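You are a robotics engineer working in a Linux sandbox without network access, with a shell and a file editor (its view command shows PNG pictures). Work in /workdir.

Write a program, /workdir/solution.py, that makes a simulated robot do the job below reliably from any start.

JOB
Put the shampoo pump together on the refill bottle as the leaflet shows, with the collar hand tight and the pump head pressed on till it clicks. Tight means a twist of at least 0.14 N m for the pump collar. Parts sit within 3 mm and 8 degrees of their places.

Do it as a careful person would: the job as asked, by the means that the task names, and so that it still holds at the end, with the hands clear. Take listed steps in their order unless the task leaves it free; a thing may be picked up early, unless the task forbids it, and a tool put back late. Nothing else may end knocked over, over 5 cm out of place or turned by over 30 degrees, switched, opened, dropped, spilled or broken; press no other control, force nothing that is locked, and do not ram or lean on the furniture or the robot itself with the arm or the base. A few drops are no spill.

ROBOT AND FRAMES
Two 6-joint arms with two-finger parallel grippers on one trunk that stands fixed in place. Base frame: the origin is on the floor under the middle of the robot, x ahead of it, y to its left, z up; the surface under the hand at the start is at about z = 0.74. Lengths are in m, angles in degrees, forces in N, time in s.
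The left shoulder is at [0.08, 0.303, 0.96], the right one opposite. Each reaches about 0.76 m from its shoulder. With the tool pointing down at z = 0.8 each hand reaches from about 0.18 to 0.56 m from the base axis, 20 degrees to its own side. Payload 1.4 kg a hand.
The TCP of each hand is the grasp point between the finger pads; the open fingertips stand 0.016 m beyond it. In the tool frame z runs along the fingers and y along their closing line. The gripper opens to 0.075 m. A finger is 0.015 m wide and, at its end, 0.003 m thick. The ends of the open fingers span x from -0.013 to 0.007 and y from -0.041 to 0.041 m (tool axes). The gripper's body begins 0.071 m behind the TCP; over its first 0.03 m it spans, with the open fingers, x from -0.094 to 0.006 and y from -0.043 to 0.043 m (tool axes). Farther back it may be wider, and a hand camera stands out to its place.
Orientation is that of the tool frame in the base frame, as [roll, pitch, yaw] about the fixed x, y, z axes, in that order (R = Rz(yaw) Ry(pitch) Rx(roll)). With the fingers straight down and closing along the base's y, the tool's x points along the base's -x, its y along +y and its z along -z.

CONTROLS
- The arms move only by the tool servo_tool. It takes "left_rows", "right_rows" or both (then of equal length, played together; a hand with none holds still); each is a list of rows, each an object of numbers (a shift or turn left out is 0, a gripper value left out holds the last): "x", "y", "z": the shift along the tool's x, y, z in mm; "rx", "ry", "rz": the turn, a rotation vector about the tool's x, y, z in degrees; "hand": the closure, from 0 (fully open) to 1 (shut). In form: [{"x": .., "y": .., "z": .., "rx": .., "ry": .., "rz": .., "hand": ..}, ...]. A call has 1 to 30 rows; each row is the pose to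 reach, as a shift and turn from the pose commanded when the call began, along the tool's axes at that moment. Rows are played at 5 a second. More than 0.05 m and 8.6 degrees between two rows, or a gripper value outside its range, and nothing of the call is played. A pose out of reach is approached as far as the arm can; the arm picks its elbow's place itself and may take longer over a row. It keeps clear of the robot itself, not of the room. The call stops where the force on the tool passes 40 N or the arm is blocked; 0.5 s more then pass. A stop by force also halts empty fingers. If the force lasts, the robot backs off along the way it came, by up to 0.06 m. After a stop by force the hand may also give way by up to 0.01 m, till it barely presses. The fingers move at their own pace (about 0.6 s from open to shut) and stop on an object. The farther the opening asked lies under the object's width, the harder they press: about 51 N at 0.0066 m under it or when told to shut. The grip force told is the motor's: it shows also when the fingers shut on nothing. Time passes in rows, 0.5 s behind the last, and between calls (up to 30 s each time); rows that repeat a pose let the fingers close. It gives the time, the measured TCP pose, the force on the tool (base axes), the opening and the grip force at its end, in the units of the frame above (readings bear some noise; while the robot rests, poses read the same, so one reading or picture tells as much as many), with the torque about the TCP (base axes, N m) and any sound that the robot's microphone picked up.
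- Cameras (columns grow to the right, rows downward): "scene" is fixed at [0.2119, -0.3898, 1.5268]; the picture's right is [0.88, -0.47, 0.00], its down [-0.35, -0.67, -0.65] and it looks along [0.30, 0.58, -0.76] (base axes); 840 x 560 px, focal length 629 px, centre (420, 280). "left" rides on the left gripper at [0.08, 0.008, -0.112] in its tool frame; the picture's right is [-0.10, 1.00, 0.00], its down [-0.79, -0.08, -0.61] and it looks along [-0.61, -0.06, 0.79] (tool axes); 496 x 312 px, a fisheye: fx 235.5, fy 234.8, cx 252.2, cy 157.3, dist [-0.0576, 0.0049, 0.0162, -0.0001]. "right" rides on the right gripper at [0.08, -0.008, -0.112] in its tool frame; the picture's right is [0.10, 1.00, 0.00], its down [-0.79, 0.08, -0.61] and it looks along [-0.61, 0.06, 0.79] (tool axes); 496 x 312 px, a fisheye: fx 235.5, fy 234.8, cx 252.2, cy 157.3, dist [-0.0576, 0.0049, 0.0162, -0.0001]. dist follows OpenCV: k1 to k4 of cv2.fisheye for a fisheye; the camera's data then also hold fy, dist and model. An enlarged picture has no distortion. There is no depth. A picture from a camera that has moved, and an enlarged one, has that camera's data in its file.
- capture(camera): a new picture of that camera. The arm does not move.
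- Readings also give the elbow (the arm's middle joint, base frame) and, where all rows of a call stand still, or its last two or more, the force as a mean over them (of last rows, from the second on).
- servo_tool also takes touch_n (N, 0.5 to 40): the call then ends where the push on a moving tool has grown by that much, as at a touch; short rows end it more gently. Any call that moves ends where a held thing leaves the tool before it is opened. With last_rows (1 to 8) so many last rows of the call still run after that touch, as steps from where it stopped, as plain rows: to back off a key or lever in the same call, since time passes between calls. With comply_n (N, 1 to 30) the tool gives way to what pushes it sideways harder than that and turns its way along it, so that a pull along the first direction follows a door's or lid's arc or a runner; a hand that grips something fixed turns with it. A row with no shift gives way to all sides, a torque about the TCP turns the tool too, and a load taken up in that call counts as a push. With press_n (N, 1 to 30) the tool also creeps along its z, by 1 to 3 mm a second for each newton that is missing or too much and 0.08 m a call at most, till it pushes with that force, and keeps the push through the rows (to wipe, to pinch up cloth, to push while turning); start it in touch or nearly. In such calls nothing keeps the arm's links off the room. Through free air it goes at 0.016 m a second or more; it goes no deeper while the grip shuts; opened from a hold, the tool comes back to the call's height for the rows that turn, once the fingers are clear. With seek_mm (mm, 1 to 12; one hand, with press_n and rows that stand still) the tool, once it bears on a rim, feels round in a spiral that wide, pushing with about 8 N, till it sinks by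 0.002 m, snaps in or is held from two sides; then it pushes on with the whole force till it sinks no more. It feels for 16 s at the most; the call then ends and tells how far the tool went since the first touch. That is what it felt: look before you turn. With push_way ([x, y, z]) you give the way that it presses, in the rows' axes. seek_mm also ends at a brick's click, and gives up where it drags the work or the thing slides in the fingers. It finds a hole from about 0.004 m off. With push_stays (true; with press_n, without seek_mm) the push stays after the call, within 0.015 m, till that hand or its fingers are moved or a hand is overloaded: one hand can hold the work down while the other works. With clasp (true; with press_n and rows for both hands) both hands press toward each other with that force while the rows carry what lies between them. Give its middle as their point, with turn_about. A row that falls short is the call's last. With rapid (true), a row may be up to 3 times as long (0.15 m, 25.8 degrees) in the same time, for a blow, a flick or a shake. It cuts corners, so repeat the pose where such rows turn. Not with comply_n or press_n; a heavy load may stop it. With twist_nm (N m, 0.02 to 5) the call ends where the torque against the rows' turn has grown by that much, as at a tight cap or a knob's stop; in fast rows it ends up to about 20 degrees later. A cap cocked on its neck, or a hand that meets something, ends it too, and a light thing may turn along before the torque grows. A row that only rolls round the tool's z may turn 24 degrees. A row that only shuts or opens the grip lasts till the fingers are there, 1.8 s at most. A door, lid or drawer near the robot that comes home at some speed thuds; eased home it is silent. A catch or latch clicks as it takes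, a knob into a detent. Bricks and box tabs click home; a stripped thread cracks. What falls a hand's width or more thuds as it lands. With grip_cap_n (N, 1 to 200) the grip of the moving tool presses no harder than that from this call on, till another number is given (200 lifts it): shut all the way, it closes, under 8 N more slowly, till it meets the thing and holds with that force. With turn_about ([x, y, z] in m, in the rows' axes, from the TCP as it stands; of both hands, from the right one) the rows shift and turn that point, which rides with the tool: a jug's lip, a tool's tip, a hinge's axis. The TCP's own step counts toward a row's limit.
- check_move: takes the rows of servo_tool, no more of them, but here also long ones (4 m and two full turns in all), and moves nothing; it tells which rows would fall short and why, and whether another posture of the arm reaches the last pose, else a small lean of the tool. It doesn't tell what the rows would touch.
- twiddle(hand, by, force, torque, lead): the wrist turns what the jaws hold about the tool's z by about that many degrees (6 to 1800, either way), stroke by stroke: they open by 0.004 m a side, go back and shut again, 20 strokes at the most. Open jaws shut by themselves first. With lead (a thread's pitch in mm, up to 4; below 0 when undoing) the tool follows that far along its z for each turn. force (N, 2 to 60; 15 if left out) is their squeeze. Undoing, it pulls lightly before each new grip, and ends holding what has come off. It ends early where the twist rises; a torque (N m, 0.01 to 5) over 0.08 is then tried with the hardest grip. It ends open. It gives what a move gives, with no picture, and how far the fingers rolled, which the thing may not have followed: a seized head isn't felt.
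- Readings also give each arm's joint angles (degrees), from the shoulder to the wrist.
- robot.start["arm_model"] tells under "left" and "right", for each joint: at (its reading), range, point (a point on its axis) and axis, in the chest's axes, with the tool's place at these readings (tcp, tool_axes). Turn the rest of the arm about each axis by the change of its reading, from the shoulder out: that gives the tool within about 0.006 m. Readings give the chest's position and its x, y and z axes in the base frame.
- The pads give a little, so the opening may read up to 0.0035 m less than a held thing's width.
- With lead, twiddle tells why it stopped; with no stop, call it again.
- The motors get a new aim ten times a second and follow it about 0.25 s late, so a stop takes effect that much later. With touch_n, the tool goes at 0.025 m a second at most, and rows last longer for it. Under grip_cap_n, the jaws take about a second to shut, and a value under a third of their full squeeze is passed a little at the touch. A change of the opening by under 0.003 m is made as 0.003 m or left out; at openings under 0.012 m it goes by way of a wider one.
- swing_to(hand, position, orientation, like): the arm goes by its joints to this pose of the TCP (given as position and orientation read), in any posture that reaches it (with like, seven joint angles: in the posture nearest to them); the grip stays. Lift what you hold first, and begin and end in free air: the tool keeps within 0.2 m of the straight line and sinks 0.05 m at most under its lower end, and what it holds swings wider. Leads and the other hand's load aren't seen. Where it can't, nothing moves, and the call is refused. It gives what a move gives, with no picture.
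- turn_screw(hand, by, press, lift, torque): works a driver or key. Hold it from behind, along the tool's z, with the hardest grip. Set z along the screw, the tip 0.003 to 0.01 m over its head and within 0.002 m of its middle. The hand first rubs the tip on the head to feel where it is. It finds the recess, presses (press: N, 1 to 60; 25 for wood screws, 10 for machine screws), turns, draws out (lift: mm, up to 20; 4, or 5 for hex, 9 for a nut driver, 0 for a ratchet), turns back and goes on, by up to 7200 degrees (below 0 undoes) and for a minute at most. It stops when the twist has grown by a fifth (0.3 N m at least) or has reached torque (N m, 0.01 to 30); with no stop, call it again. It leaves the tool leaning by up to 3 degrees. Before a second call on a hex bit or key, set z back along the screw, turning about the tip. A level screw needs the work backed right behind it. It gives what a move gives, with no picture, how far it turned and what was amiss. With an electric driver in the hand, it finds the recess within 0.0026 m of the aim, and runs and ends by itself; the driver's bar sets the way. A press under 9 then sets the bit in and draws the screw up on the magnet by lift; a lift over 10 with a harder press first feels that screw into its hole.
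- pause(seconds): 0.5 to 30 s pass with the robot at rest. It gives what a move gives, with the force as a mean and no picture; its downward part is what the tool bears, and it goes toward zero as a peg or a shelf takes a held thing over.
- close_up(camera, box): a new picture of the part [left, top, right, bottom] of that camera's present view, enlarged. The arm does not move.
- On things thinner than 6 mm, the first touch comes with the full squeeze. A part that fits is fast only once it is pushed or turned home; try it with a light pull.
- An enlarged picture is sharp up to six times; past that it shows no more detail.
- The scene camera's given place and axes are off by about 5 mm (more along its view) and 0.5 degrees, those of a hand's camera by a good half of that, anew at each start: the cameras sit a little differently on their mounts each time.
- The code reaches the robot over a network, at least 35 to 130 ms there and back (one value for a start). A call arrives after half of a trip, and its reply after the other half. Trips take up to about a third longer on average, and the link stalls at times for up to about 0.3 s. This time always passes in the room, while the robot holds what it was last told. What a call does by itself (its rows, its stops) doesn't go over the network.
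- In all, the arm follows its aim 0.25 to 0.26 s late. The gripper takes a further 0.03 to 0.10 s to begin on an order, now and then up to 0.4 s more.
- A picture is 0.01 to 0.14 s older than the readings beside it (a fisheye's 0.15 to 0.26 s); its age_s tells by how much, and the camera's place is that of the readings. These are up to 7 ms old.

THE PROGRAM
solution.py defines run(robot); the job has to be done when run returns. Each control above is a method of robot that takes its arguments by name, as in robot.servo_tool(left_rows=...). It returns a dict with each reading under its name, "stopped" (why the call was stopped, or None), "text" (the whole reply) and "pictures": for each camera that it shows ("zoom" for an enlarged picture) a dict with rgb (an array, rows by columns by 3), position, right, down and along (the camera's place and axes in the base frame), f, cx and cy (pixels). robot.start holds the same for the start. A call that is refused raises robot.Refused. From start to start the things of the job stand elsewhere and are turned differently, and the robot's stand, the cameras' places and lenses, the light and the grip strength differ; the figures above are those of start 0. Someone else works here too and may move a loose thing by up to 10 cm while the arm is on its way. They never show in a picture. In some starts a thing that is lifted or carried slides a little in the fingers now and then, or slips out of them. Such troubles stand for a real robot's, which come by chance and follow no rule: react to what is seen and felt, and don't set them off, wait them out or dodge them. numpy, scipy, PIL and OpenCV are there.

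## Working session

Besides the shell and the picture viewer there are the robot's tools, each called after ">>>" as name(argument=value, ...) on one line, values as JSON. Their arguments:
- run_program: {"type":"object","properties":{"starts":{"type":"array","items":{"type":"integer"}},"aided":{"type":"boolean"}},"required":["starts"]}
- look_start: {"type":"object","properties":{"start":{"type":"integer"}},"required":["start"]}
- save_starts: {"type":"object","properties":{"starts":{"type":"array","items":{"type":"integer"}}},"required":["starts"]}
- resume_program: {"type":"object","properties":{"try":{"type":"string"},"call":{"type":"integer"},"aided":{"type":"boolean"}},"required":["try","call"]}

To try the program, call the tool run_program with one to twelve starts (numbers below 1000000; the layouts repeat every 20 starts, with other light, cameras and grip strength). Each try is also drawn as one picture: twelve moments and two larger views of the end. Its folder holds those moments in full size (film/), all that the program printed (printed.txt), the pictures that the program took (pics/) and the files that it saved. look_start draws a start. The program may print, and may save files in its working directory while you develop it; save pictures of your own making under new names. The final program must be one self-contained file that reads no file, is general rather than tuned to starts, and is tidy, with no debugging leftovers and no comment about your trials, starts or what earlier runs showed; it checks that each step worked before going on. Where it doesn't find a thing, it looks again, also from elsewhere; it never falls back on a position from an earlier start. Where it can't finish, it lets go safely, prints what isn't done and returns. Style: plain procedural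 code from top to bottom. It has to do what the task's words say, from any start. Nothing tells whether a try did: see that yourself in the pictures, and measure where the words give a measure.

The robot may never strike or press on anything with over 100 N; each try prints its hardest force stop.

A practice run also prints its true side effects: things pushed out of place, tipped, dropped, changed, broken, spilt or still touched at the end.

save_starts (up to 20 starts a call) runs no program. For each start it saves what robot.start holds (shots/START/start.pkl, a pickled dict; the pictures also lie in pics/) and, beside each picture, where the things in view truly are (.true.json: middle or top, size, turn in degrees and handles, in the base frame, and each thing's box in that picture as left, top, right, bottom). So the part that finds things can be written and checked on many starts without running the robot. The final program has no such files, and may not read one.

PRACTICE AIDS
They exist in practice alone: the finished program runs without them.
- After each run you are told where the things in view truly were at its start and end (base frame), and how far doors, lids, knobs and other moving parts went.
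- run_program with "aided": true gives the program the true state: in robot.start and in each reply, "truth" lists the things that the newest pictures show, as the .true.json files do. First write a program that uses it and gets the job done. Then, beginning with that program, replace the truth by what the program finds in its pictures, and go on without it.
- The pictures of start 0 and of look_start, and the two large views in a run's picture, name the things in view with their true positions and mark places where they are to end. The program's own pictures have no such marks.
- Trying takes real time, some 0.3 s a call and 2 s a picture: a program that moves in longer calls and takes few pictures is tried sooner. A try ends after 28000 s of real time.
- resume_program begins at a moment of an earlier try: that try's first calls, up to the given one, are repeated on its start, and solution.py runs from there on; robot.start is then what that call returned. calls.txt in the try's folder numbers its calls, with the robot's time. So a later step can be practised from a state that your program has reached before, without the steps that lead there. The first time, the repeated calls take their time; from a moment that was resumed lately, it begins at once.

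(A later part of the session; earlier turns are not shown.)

```bash
cd /workdir; ls -la . src dev runs | head -150
```

```text
.:
total 48
drwxr-xr-x  8 agent agent 4096 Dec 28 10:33 .
drwxr-xr-x 22 root  root  4096 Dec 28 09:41 ..
drwxr-xr-x  2 agent agent 4096 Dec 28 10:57 dev
drwxr-xr-x  2 agent agent 4096 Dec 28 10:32 pics
drwxr-xr-x 16 agent agent 4096 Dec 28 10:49 runs
drwxr-xr-x 22 agent agent 4096 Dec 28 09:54 shots
-rw-r--r--  1 agent agent 4114 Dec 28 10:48 solution.py
drwxr-xr-x  2 agent agent 4096 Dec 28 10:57 src
drwxr-xr-x  3 agent agent 4096 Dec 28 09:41 start0
-rw-r--r--  1 agent agent 1081 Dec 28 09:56 survey.py

dev:
total 315824
drwxr-xr-x 2 agent agent     4096 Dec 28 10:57 .
drwxr-xr-x 8 agent agent     4096 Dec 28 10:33 ..
-rw-r--r-- 1 agent agent     4877 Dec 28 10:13 ba.py
-rw-r--r-- 1 agent agent     1357 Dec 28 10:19 ba2.py
-rw-r--r-- 1 agent agent     4051 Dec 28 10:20 ba3.py
-rw-r--r-- 1 agent agent     3256 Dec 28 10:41 ba4.py
-rw-r--r-- 1 agent agent 21147968 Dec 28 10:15 ba_004_start0.pkl
-rw-r--r-- 1 agent agent 21137797 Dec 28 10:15 ba_004_start1.pkl
-rw-r--r-- 1 agent agent 21129907 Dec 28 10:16 ba_004_start2.pkl
-rw-r--r-- 1 agent agent 21143284 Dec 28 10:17 ba_004_start3.pkl
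-rw-r--r-- 1 agent agent     1010 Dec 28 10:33 cal005.pkl
-rw-r--r-- 1 agent agent     1670 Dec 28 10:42 cal005b.pkl
-rw-r--r-- 1 agent agent     1691 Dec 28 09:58 e1.py
-rw-r--r-- 1 agent agent     1539 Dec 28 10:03 e2.py
-rw-r--r-- 1 agent agent     4624 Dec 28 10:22 e3.py
-rw-r--r-- 1 agent agent      967 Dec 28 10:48 e4.py
-rw-r--r-- 1 agent agent      582 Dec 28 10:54 f4.py
-rw-r--r-- 1 agent agent     1617 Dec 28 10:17 fit1.py
-rw-r--r-- 1 agent agent     1690 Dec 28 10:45 geo.py
-rw-r--r-- 1 agent agent     1706 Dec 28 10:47 geo2.py
-rw-r--r-- 1 agent agent     1954 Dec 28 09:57 kin.py
-rw-r--r-- 1 agent agent      997 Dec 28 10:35 leaf.py
-rw-r--r-- 1 agent agent      501 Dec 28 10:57 lib.py
-rw-r--r-- 1 agent agent      644 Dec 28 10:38 m1.py
-rw-r--r-- 1 agent agent      992 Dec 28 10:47 m10.py
-rw-r--r-- 1 agent agent 66438457 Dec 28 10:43 m2.pkl
-rw-r--r-- 1 agent agent     4016 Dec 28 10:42 m2.py
-rw-r--r-- 1 agent agent      862 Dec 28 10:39 m3.py
-rw-r--r-- 1 agent agent     1438 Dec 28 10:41 m4.py
-rw-r--r-- 1 agent agent      886 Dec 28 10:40 m5.py
-rw-r--r-- 1 agent agent     1660 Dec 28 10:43 m6.py
-rw-r--r-- 1 agent agent     5522 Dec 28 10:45 m7.pkl
-rw-r--r-- 1 agent agent     2785 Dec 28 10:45 m7.py
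-rw-r--r-- 1 agent agent  1802235 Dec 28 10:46 m8.pkl
-rw-r--r-- 1 agent agent     3699 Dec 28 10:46 m8.py
-rw-r--r-- 1 agent agent     2685 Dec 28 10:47 m9.py
-rw-r--r-- 1 agent agent      214 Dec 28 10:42 mkcal.py
-rw-r--r-- 1 agent agent     1193 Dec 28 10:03 mv.py
-rw-r--r-- 1 agent agent      974 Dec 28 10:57 p1.py
-rw-r--r-- 1 agent agent 82122343 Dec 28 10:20 r3.pkl
-rw-r--r-- 1 agent agent      732 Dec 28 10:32 sheet.py
-rw-r--r-- 1 agent agent      531 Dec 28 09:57 t1.py
-rw-r--r-- 1 agent agent      929 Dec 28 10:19 t2.py
-rw-r--r-- 1 agent agent      824 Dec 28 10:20 t3.py
-rw-r--r-- 1 agent agent      700 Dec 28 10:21 t4.py
-rw-r--r-- 1 agent agent      512 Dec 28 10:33 t5.py
-rw-r--r-- 1 agent agent      610 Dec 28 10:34 t6.py
-rw-r--r-- 1 agent agent 21994105 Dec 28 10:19 tr_004_start0.pkl
-rw-r--r-- 1 agent agent 21908352 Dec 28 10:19 tr_004_start1.pkl
-rw-r--r-- 1 agent agent 22064338 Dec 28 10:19 tr_004_start2.pkl
-rw-r--r-- 1 agent agent 22322407 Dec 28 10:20 tr_004_start3.pkl

runs:
total 64
drwxr-xr-x 16 agent agent 4096 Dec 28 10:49 .
drwxr-xr-x  8 agent agent 4096 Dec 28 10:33 ..
drwxr-xr-x  4 agent agent 4096 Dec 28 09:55 002_start0
drwxr-xr-x  4 agent agent 4096 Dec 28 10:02 003_start0
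drwxr-xr-x  4 agent agent 4096 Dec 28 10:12 004_start0
drwxr-xr-x  4 agent agent 4096 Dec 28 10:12 004_start1
drwxr-xr-x  4 agent agent 4096 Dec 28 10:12 004_start2
drwxr-xr-x  4 agent agent 4096 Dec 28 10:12 004_start3
drwxr-xr-x  4 agent agent 4096 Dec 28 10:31 005_start0
drwxr-xr-x  4 agent agent 4096 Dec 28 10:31 005_start1
drwxr-xr-x  4 agent agent 4096 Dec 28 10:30 005_start2
drwxr-xr-x  4 agent agent 4096 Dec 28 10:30 005_start3
drwxr-xr-x  4 agent agent 4096 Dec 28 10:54 006_start0
drwxr-xr-x  4 agent agent 4096 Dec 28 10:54 006_start1
drwxr-xr-x  4 agent agent 4096 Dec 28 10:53 006_start2
drwxr-xr-x  4 agent agent 4096 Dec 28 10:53 006_start3

src:
total 56
drwxr-xr-x 2 agent agent 4096 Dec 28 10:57 .
drwxr-xr-x 8 agent agent 4096 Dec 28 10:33 ..
-rw-r--r-- 1 agent agent 5046 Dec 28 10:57 a_base.py
-rw-r--r-- 1 agent agent 6337 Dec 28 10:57 c_shape.py
-rw-r--r-- 1 agent agent 3724 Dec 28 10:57 d_models.py
-rw-r--r-- 1 agent agent 7406 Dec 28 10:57 e_fit.py
-rw-r--r-- 1 agent agent 8345 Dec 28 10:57 f_robot.py
-rw-r--r-- 1 agent agent 7090 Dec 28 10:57 h_calib.py
```

```bash
cd /workdir; cat src/a_base.py src/c_shape.py
```

```text
"""Assemble the shampoo pump on its refill bottle. Lengths are in mm, angles in degrees."""
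import itertools

import cv2
import numpy as np
from scipy.sparse import coo_matrix
from scipy.sparse.csgraph import connected_components
from scipy.spatial import ConvexHull
from scipy.spatial.transform import Rotation

RAD = np.pi / 180
UP = np.array([0.0, 0.0, 1.0])
TABLE = 740.0


# ---------------------------------------------------------------- poses

def rot(vector):
    return Rotation.from_rotvec(np.asarray(vector, float) * RAD).as_matrix()


def rotvec(R):
    return Rotation.from_matrix(R[..., :3, :3]).as_rotvec() / RAD


def pose(R=np.eye(3), p=(0, 0, 0)):
    T = np.eye(4)
    T[:3, :3], T[:3, 3] = R[:3, :3], p
    return T


def shift(x=0.0, y=0.0, z=0.0):
    return pose(p=(x, y, z))


def turn(axis, angle):
    i, j = (axis + 1) % 3, (axis + 2) % 3
    T = np.eye(4)
    T[i, i] = T[j, j] = np.cos(angle * RAD)
    T[j, i] = np.sin(angle * RAD)
    T[i, j] = -T[j, i]
    return T


def rx(angle):
    return turn(0, angle)


def ry(angle):
    return turn(1, angle)


def rz(angle):
    return turn(2, angle)


def inv(T):
    return pose(T[:3, :3].T, -T[:3, :3].T @ T[:3, 3])


def at(T, points):
    return np.asarray(points, float) @ T[:3, :3].T + T[:3, 3]


def norm(v):
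    return np.sqrt(np.einsum("...i,...i", v, v))


def unit(v):
    v = np.asarray(v, float)
    return v / np.maximum(norm(v), 1e-9)[..., None]


def angle_between(a, b):
    return np.degrees(np.arccos(np.clip(unit(a) @ unit(b), -1, 1)))


def tipping(a, b):
    """The shortest rotation that takes direction a to direction b."""
    return rot(unit(np.cross(a, b) + [1e-9, 0, 0]) * angle_between(a, b))


def moved(T, frame, step):
    """T after a shift and a turn that are given in the axes of frame, about its origin."""
    return frame @ pose(rot(step[3:]), step[:3]) @ inv(frame) @ T


def nudged(T, step):
    """T after a shift and a turn about its own origin, in base axes."""
    return moved(T, shift(*T[:3, 3]), step)


def gap(A, B):
    """The step that nudges A onto B."""
    return np.r_[B[:3, 3] - A[:3, 3], rotvec(B[:3, :3] @ A[:3, :3].T)]


def heading(v):
    return np.degrees(np.arctan2(v[1], v[0]))


def wrap(angle):
    return (angle + 180) % 360 - 180


# ---------------------------------------------------------------- arms

SIDE = {"left": 1, "right": -1}
OTHER = {"left": "right", "right": "left"}
LOW = np.array([-148.0, -88, 2, -88, 2, -118])
HIGH = np.array([173.0, 118, 175, 88, 178, 118])
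SHOULDER, UPPER_ARM, FOREARM, ELBOW_BEND, WRIST = 20.0, 264.0, 252.3, 13.76, 74.0
HAND = np.array([44.0, 0, 166.3])
FLEX = np.array([0, 0.04, 0.15, 0.25, 0.55, 0])  # degrees of give per N m of weight


def chain(hand, q):
    """The tool pose at the joint angles q, with a point on each joint and its axis."""
    s = SIDE[hand]
    j1 = shift(60, 300 * s, 960) @ rz(-s * q[0])
    j2 = j1 @ shift(SHOULDER) @ ry(q[1])
    j3 = j2 @ shift(z=UPPER_ARM) @ ry(q[2] - ELBOW_BEND)
    j4 = j3 @ shift(z=FOREARM) @ ry(q[3] + ELBOW_BEND)
    j5 = j4 @ shift(z=WRIST) @ rx(-s * (q[4] - 90))
    j6 = j5 @ rz(-s * q[5])
    points = np.array([j[:3, 3] for j in (j1, j2, j3, j4, j5, j6)])
    axes = np.array([-s * UP, j2[:3, 1], j2[:3, 1], j2[:3, 1], -s * j5[:3, 0], -s * j6[:3, 2]])
    return j6 @ shift(*HAND), points, axes


def forward(hand, q):
    return chain(hand, q)[0]


def inverse(hand, T):
    """Joint angles for the tool pose T, or None where it is out of reach."""
    s = SIDE[hand]
    w = at(T, -HAND) - [60, 300 * s, 960]
    swing = heading(w)
    z = rz(-swing)[:3, :3] @ T[:3, 2]
    pitch = np.degrees(np.arctan2(z[0], z[2])) % 360
    lean = np.degrees(np.arcsin(np.clip(z[1], -1, 1)))
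    out = np.hypot(w[0], w[1]) - SHOULDER - WRIST * np.sin(pitch * RAD)
    up = w[2] - WRIST * np.cos(pitch * RAD)
    c = (out ** 2 + up ** 2 - UPPER_ARM ** 2 - FOREARM ** 2) / (2 * UPPER_ARM * FOREARM)
    if abs(c) > 1:
        return None
    elbow = np.arccos(c)
    q2 = np.degrees(np.arctan2(out, up) - np.arctan2(FOREARM * np.sin(elbow), UPPER_ARM + FOREARM * c))
    q3 = np.degrees(elbow) + ELBOW_BEND
    roll = heading((rz(swing) @ ry(pitch) @ rx(-lean))[:3, :3].T @ T[:3, 0])
    return np.array([-s * swing, q2, q3, pitch - q2 - q3, 90 + s * lean, -s * roll])


def sag(hand, q):
    """How far the arm's own weight bends each joint past its motor."""
    T, points, axes = chain(hand, q)
    centres = np.vstack([(points[1:4] + points[2:5]) / 2, at(T, [[-44, 0, -140], [-40, 0, -90]])])
    weights = np.array([11.8, 9.8, 4.4, 3.9, 3.9]) * np.triu(np.ones((6, 5)), -1)
    lever = (weights @ centres - weights.sum(1)[:, None] * points) / 1000
    return FLEX * (lever[:, 0] * axes[:, 1] - lever[:, 1] * axes[:, 0])


def read_pose(reply, hand):
    R = Rotation.from_euler("xyz", reply[hand + "_orientation"], degrees=True).as_matrix()
    return pose(R, np.array(reply[hand + "_position"]) * 1000)


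def read_joints(reply, hand):
    return np.delete(np.array(reply[hand + "_joint angles"], float), 2)



# ---------------------------------------------------------------- shapes

CELL = 0.25


def box(low, high):
    return np.array(list(itertools.product(*zip(low, high))), float)


def disc(radius, z, x=0.0, y=0.0, count=16):
    a = np.linspace(0, 2 * np.pi, count, endpoint=False)
    return np.c_[x + radius * np.cos(a), y + radius * np.sin(a), np.full(count, z)]


def stud(radius, low, high, x, y):
    return np.vstack([disc(radius, z, x, y, 10) for z in (low, high)])


def skin(corners, spacing):
    """Points spread over the faces of a convex block."""
    points = []
    for a, b, c in corners[ConvexHull(corners).simplices]:
        n = int(max(norm(b - a), norm(c - a), norm(c - b)) / spacing) + 1
        points += [a + (i * (b - a) + j * (c - a)) / n for i in range(n + 1) for j in range(n + 1 - i)]
    points = np.array(points)
    return np.vstack([corners, points[np.unique((points // spacing), axis=0, return_index=True)[1]]])


def solid(colour, profile=(), blocks=(), spacing=1.5, wiry=False):
    """A body made of a closed (radius, height) profile turned about z and of convex blocks.

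    Its edges are listed as rows of point, tangent and the normals of the two faces that meet there.
    """
    ring = np.array(profile, float).reshape(-1, 2)
    body = {"profile": ring, "normals": unit(np.roll(ring, -1, 0) - ring)[:, ::-1] * [1, -1],
            "planes": [], "spacing": spacing, "colour": colour, "wiry": wiry}
    body["pieces"] = [np.vstack([disc(*a), disc(*b)]) for a, b in zip(ring, ring[1:]) if a[1] != b[1]] + list(blocks)
    edges = []
    for (r, z), before, after in zip(ring, np.roll(body["normals"], 1, 0), body["normals"]):
        a = np.linspace(0, 2 * np.pi, int(2 * np.pi * r / spacing), endpoint=False)
        out = np.c_[np.cos(a), np.sin(a), 0 * a]
        edges.append(np.stack([out * r + UP * z, np.cross(UP, out), out * before[0] + UP * before[1],
                               out * after[0] + UP * after[1]], 1))
    if len(ring):
        body["field"] = profile_field(ring)
    for corners in blocks:
        hull = ConvexHull(corners)
        normals = hull.equations[:, :3]
        body["planes"].append(np.unique(hull.equations.round(4), axis=0))
        for face, k in np.ndindex(hull.neighbors.shape):
            other = hull.neighbors[face, k]
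            if face < other and normals[face] @ normals[other] < 0.9999:
                a, b = hull.points[np.delete(hull.simplices[face], k)]
                edges.append([[p, unit(b - a), normals[face], normals[other]] for p in dots(a, b, spacing)])
    edges = np.concatenate(edges)
    body["edges"] = edges[distance(body, edges[:, 0] + 0.4 * (edges[:, 2] + edges[:, 3])) > 0.1]
    body["middle"] = (edges[:, 0].min(0) + edges[:, 0].max(0)) / 2
    body["radius"] = norm(edges[:, 0] - body["middle"]).max()
    return body


def dots(a, b, spacing):
    count = max(int(norm(b - a) / spacing + 0.5), 1)
    return a + (np.arange(count)[:, None] + 0.5) / count * (b - a)


def profile_field(ring):
    """Signed distances to a profile on a grid that reaches 5 mm beyond it."""
    r, z = np.meshgrid(np.arange(0, ring[:, 0].max() + 5, CELL), np.arange(-5, ring[:, 1].max() + 5, CELL))
    grid = np.stack([r, z], -1)
    nearest, inside = np.full(r.shape, np.inf), np.zeros(r.shape, bool)
    for a, b in zip(ring, np.roll(ring, -1, 0)):
        if a[0] or b[0]:
            t = np.clip((grid - a) @ (b - a) / ((b - a) @ (b - a)), 0, 1)
            nearest = np.minimum(nearest, norm(grid - a - t[..., None] * (b - a)))
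        if a[1] != b[1]:
            inside ^= ((a[1] > z) != (b[1] > z)) & (r < a[0] + (z - a[1]) * (b[0] - a[0]) / (b[1] - a[1]))
    return np.where(inside, -nearest, nearest)


def distance(body, points):
    """Signed distance from points in the body's frame to the body."""
    d = np.full(points.shape[:-1], np.inf)
    if "field" in body:
        r, z = np.hypot(points[..., 0], points[..., 1]) / CELL, (points[..., 2] + 5) / CELL
        rows, columns = body["field"].shape
        i, j = np.minimum(np.maximum(z, 0), rows - 1), np.minimum(r, columns - 1)
        d = body["field"][(i + 0.5).astype(int), (j + 0.5).astype(int)] + 0.9 * CELL * np.hypot(z - i, r - j)
    for planes in body["planes"]:
        d = np.minimum(d, (points @ planes[:, :3].T + planes[:, 3]).max(-1))
    return d


def outline(body, eye):
    """The edges that face an eye in the body's frame: points, tangents, outward ways, and which are contours."""
    point, tangent, first, second = body["edges"].transpose(1, 0, 2)
    sight = unit(eye - point)
    a, b = (sight * first).sum(1), (sight * second).sum(1)
    contour = (a > 0) != (b > 0)
    keep = contour | ((np.minimum(a, b) > 0.2) & ((first * second).sum(1) < 0.8))
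    rows = [(point[keep], tangent[keep], (first + second)[keep], contour[keep])]
    ring, away = body["profile"], np.hypot(eye[0], eye[1])
    for start, end, (out, up) in zip(ring, np.roll(ring, -1, 0), body["normals"]):
        c = (out * start[0] + up * (start[1] - eye[2])) / (out * away + 1e-9)
        if out > 0.05 and abs(c) < 1:
            along = dots(start, end, body["spacing"])
            for a in heading(eye) * RAD + np.arccos(c) * np.array([-1, 1]):
                frame, ones = np.array([[np.cos(a), np.sin(a), 0], UP]), np.ones((len(along), 1))
                rows.append((along @ frame, ones * ([-up, out] @ frame), ones * ([out, up] @ frame), ones[:, 0] > 0))
    return [np.concatenate(column) for column in zip(*rows)]


def hidden(points, eye, body, T, margin):
    """Which points have the body at T, grown by margin, between them and the eye."""
    points, eye = at(inv(T), points), at(inv(T), eye)
    way, length = unit(eye - points), norm(eye - points)
    nearest = ((body["middle"] - points) * way).sum(1)
    half = (body["radius"] + max(margin, 0)) ** 2 - norm(body["middle"] - points) ** 2 + nearest ** 2
    half = np.sqrt(np.maximum(half, 0))
    t, end = np.maximum(nearest - half, 0.7), np.minimum(nearest + half, length)
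    blocked = np.zeros(len(points), bool)
    live = np.flatnonzero(t < end)
    while len(live):
        d = distance(body, points[live] + t[live, None] * way[live]) - margin
        blocked[live[d < 0]] = True
        t[live] += np.maximum(d, 1.2)
        live = live[(d >= 0) & (t[live] < end[live])]
    return blocked
```

```bash
cd /workdir; cat src/d_models.py src/e_fit.py
```

```text
# ---------------------------------------------------------------- the things and the grippers

def sphere(radius, height):
    return [(radius * np.sin(a * RAD) * (a < 180), height - radius * np.cos(a * RAD)) for a in range(0, 181, 20)]


# Each body stands on z = 0 the way up that it is built in. The nozzle, and the bottle's label turned by 90, face x.
VALVE_BOARD = [box((-85, -75, 0), (85, 75, 8)), box((-15.5, 25, 7), (15.5, 56, 80))]
PLUNGER_BOARD = [box((-80, -75, 0), (80, 75, 8))]
BODIES = {
    "bottle": solid("amber", [(0, 0), (26.5, 0), (28.6, 2.5), (28.6, 84), (27.6, 89.4), (22.4, 98), (18.5, 104.3),
                              (18.5, 122), (16.3, 122), (16.3, 3), (0, 3)], spacing=2.5),
    "seal": solid("red", [(12.7, 0), (14.2, 0), (15.6, 1.4), (15.6, 6), (18.5, 6), (18.5, 11), (13.7, 11),
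                          (12.7, 10)]),
    "barrel": solid("white", [(0, 0), (2.4, 0), (3.5, 1), (3.5, 69), (9, 69), (12.25, 74), (12.25, 119), (18.3, 119),
                              (18.3, 123), (13, 123), (13, 131), (11, 131), (9.9, 129.8), (9.9, 75), (0, 75)]),
    "ball": solid("grey", sphere(6.5, 6.5)),
    "spring": solid("white", [(0, 0), (8.9, 0), (8.9, 29.8), (0, 29.8)], wiry=True),
    "piston": solid("blue", [(0, 0), (7.8, 0), (9, 1.2), (9, 11), (8, 11.7), (5.9, 11.7), (5.9, 48.5), (4.5, 50),
                             (0, 50)]),
    "collar": solid("black", [(20, 0), (22.9, 0), (22.9, 30.5), (22, 33.3), (21, 35.5), (6.6, 35.5), (6.6, 32.3),
                              (20, 32.3)]),
    "head": solid("black", [(6.2, 0), (10.4, 0), (10.4, 12.4), (14, 12.4), (14, 21.8), (12, 24), (0, 24), (0, 12),
                            (6.2, 12)], [box((12, -4, 14), (46, 4, 21)), box((39.5, -2.2, 8), (44, 2.2, 15))]),
    "valve board": solid("pine", blocks=VALVE_BOARD + [stud(6, 7, 16, 56, 32), stud(11.5, 7, 12, -51, -39)], spacing=8),
    "plunger board": solid("pine", blocks=PLUNGER_BOARD + [stud(6, 7, 16, -22, -42), stud(15, 7, 16, -43, 40)],
                           spacing=8),
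}
# What a camera makes out. Of the mirror-bright ball, that is the grey patch where it reflects the room.
LOOKS = {**BODIES, "ball": solid("grey", sphere(4.6, 8.9), spacing=1),
         "valve board": solid("pine", blocks=VALVE_BOARD, spacing=5),
         "plunger board": solid("pine", blocks=PLUNGER_BOARD, spacing=5)}
PARTS = ["seal", "barrel", "ball", "spring", "piston", "collar", "head"]
BOARDS = ["valve board", "plunger board"]

OPEN = 75.0
# A finger's cross-sections in the tool frame: z, x from and to, thickness.
SECTIONS = [(15.5, -4.2, 4.4, 0.8), (14, -5.4, 6.1, 2.5), (-0.5, -18.3, 6.1, 5.1), (-12.5, -31, 6, 7.4),
            (-32.5, -51, 9.5, 13), (-48, -80, 13, 22), (-53, -94, 15, 27), (-64, -94, 15, 27)]


def finger_blocks(side):
    cuts = [[(x, side * y, z) for x in (low, high) for y in (0, thick)] for z, low, high, thick in SECTIONS]
    return [np.array(sum(cuts[a:b], []), float) for a, b in ((0, 3), (2, 4), (3, 5), (4, 6), (5, 8))]


PALM_BLOCKS = [box((-94, -45, -88), (8, 45, -62)), stud(31, -170, -86, -44, 0), box((-96, -25, -122), (-70, 25, -86))]
CAMERA_BLOCKS = [box((-20, -14, -132), (70, 14, -114)), box((64, -25, -134), (100, 25, -96))]
PALM = solid("black", blocks=PALM_BLOCKS, spacing=20)
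CAMERA = solid("black", blocks=CAMERA_BLOCKS, spacing=20)
FINGERS = {side: solid("black", blocks=finger_blocks(side), spacing=6) for side in (-1, 1)}
FINGERTIPS = {side: solid("black", blocks=finger_blocks(side)[:2], spacing=0.6) for side in (-1, 1)}
PALM_SKIN = np.vstack([skin(block, 14) for block in PALM_BLOCKS + CAMERA_BLOCKS])
FINGER_SKIN = np.vstack([skin(block, spacing) for block, spacing in zip(finger_blocks(1), (3, 5, 7, 10, 12))])
TIPS = shift(z=12)


# ---------------------------------------------------------------- fitting models to pictures

def ramp(x, low, high):
    return np.minimum(np.maximum((x - low) / (high - low), 0), 1)


def tones(rgb):
    """Redness, blueness and brightness, as logarithms."""
    logs = np.log(np.asarray(rgb, np.float32) + 4)
    return np.stack([logs[..., 0] - logs[..., 1], logs[..., 2] - logs[..., 1], logs[..., 1]], -1)


def likeness(colour, rgb, table):
    """How well pixels match a named colour, from 0 to 1, judged against the table's tones."""
    red, blue, light = np.moveaxis(tones(rgb) - table, -1, 0)
    cool = blue - red
    if colour == "red":
        return ramp(np.minimum(red, red + blue + 0.1), 0.15, 0.35)
    if colour == "blue":
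        return ramp(cool, 0.6, 0.85)
    if colour == "amber":
        return ramp(cool, -0.18, -0.38) * ramp(red + blue, 0.3, 0.15)
    if colour == "pine":
        return ramp(red + 0.65 * blue, -0.04, -0.09) * ramp(cool, 0.33, 0.23)
    grey = ramp(cool, 0.18, 0.33) * ramp(cool, 0.85, 0.65)
    if colour == "white":
        return grey * ramp(light, -0.7, -0.35)
    if colour == "black":
        dark = ramp(light, -0.65, -1.0) * ramp(abs(cool - 0.25), 0.65, 0.45)
        return np.maximum(dark, grey * ramp(light, 0.25, -0.05))
    return grey


def project(view, points):
    p = at(inv(view["T"]), points)
    return p[..., :2] / np.maximum(p[..., 2:], 1) * view["f"] + [view["cx"] - 0.5, view["cy"] - 0.5]


def visible_edges(view, body, T, others):
    """A body's edge points that the view shows, with tangents, outward ways and which lie on the silhouette."""
    eye = view["T"][:3, 3]
    points, tangents, outward, contour = outline(body, at(inv(T), eye))
    points, tangents, outward = at(T, points), tangents @ T[:3, :3].T, unit(outward @ T[:3, :3].T)
    across = np.cross(tangents, unit(points - eye))
    pixels = project(view, points)
    keep = np.flatnonzero((norm(across) > 0.3) & ((pixels > 6) & (pixels < len(view["rgb"]) - 7)).all(1))
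    across = unit(across) * np.sign((across * outward).sum(1))[:, None]
    keep = keep[~hidden(points[keep] + 0.3 * outward[keep], eye, body, T, -0.1)]
    for other, place, margin in others:
        keep = keep[~hidden(points[keep] + unit(eye - points[keep]) * margin, eye, other, place, margin)]
    beyond = points[keep] + 0.7 * across[keep]
    free = contour[keep] & ~hidden(beyond + (beyond - eye), eye, body, T, 0)
    return points[keep], tangents[keep], across[keep], free


def edge_offsets(view, body, points, tangents, across, free, reach):
    """How far across each edge point the picture's edge lies, and how convincing it is."""
    pixels = project(view, points)
    step = project(view, points + across) - pixels
    along = project(view, points + tangents) - pixels
    s = np.linspace(-1, 1, 31) * max(1.3 * reach, 7 / np.median(norm(step)))
    beside = np.linspace(-2.4, 2.4, 11) if body["wiry"] else np.array([-0.3, 0, 0.3]) * body["spacing"]
    grid = pixels[:, None] + s[:, None] * step[:, None] + beside[:, None, None, None] * along[:, None]
    rgb = cv2.remap(view["rgb"], grid.reshape(-1, len(s), 2).astype(np.float32), None, cv2.INTER_LINEAR,
                    borderMode=cv2.BORDER_REPLICATE).reshape(len(beside), len(points), len(s), 3)
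    if body["wiry"]:
        like = likeness(body["colour"], rgb, view["table"]).max(0)
        rgb = 60 * like[..., None]
    else:
        rgb = rgb.mean(0)
        like = likeness(body["colour"], rgb, view["table"])
    slope = norm(rgb[:, 4:-2] + rgb[:, 5:-1] - rgb[:, 1:-5] - rgb[:, 2:-4]) / 2
    within, without = (like[:, :-6] + like[:, 1:-5]) / 2, (like[:, 5:-1] + like[:, 6:]) / 2
    gate = np.where(free[:, None], within * (1 - 0.75 * without) + 0.06, 0.4 * within * without + 0.02)
    clear = np.maximum(slope - np.quantile(slope, 0.25, axis=1)[:, None], 0)
    merit = (gate * clear ** 2 / (clear ** 2 + 100))[:, 1:-1]
    merit *= (slope[:, 1:-1] >= slope[:, :-2]) & (slope[:, 1:-1] >= slope[:, 2:])
    k = (merit * np.exp(-(s[4:-4] / s[-4]) ** 2) * clear[:, 1:-1] ** 0.3).argmax(1)
    rows = np.arange(len(k))
    a, b, c = slope[rows, k], slope[rows, k + 1], slope[rows, k + 2]
    return s[k + 4] + np.clip((a - c) / np.minimum(a - 2 * b + c, -1e-6) / 2, -1, 1) * (s[1] - s[0]), merit[rows, k]


def leverage(frame, points, across):
    """How far each of the six motions of a frame carries the points across their edges."""
    way = across @ frame[:3, :3]
    return np.c_[way, np.cross(at(inv(frame), points), way) * RAD]


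def fit(views, guesses, others=(), reaches=(4, 3, 2, 1.4, 1, 1)):
    """Lay models onto their edges in several views at once.

    guesses maps a name to (body, pose, frame, doubt): doubt says how far the pose may be off along and about the
    axes of frame. Views taken from one stand of a camera share its error. Returns the poses; for each the
    share of its visible silhouette that the pictures bear out (None where too little is in view); and the cameras.
    """
    stands = {view["stand"]: view for view in views}
    keys = list(guesses) + list(stands)
    doubt = np.concatenate([guess[3] for guess in guesses.values()] + [view["doubt"] for view in stands.values()])
    slot = {key: slice(6 * i, 6 * i + 6) for i, key in enumerate(keys)}
    x = np.zeros(len(doubt))
    for reach in reaches:
        poses = {name: moved(T, frame, x[slot[name]]) for name, (_, T, frame, _) in guesses.items()}
        rows, names = [], []
        for view, name in itertools.product(views, guesses):
            body, _, frame, _ = guesses[name]
            seen = dict(view, T=moved(view["T"], view["T"], x[slot[view["stand"]]]))
            rest = [(guesses[other][0], poses[other], 0) for other in guesses if other != name]
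            points, tangents, across, free = visible_edges(seen, body, poses[name], [*view["hands"], *others, *rest])
            if len(points) < 4:
                continue
            offset, merit = edge_offsets(seen, body, points, tangents, across, free, reach)
            J = np.zeros((len(points), len(x)))
            J[:, slot[name]] = leverage(frame, points, across)
            J[:, slot[view["stand"]]] = -leverage(view["T"], points, across)
            pixel = norm(points - seen["T"][:3, 3]) / view["f"]
            rows.append(np.c_[offset + J @ x, merit * (free | (reach < 2.5)), pixel, free, J])
            names += [name] * len(points)
        if not rows:
            return poses, dict.fromkeys(guesses), {stand: view["T"] for stand, view in stands.items()}
        rows = np.concatenate(rows)
        (target, merit, pixel, free), J = rows[:, :4].T, rows[:, 4:]
        for width in (1, 0.5, 0.3, 0.2):
            scale = np.hypot(width * reach, pixel)
            weight = merit / (1 + ((target - J @ x) / scale) ** 2) ** 2 / (0.1 + (0.2 * reach) ** 2 + pixel ** 2)
            x = np.linalg.solve(J.T @ (J * weight[:, None]) + np.diag(doubt ** -2.0), J.T @ (weight * target))
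    agrees = ramp(merit, 0.1, 0.4) * (abs(target - J @ x) < 0.45 + pixel)
    support = {}
    for name in guesses:
        own = (np.array(names) == name) & (free > 0)
        support[name] = agrees[own].mean() if own.sum() >= 12 else None
    return ({name: moved(T, frame, x[slot[name]]) for name, (_, T, frame, _) in guesses.items()}, support,
            {stand: moved(view["T"], view["T"], x[slot[stand]]) for stand, view in stands.items()})
```

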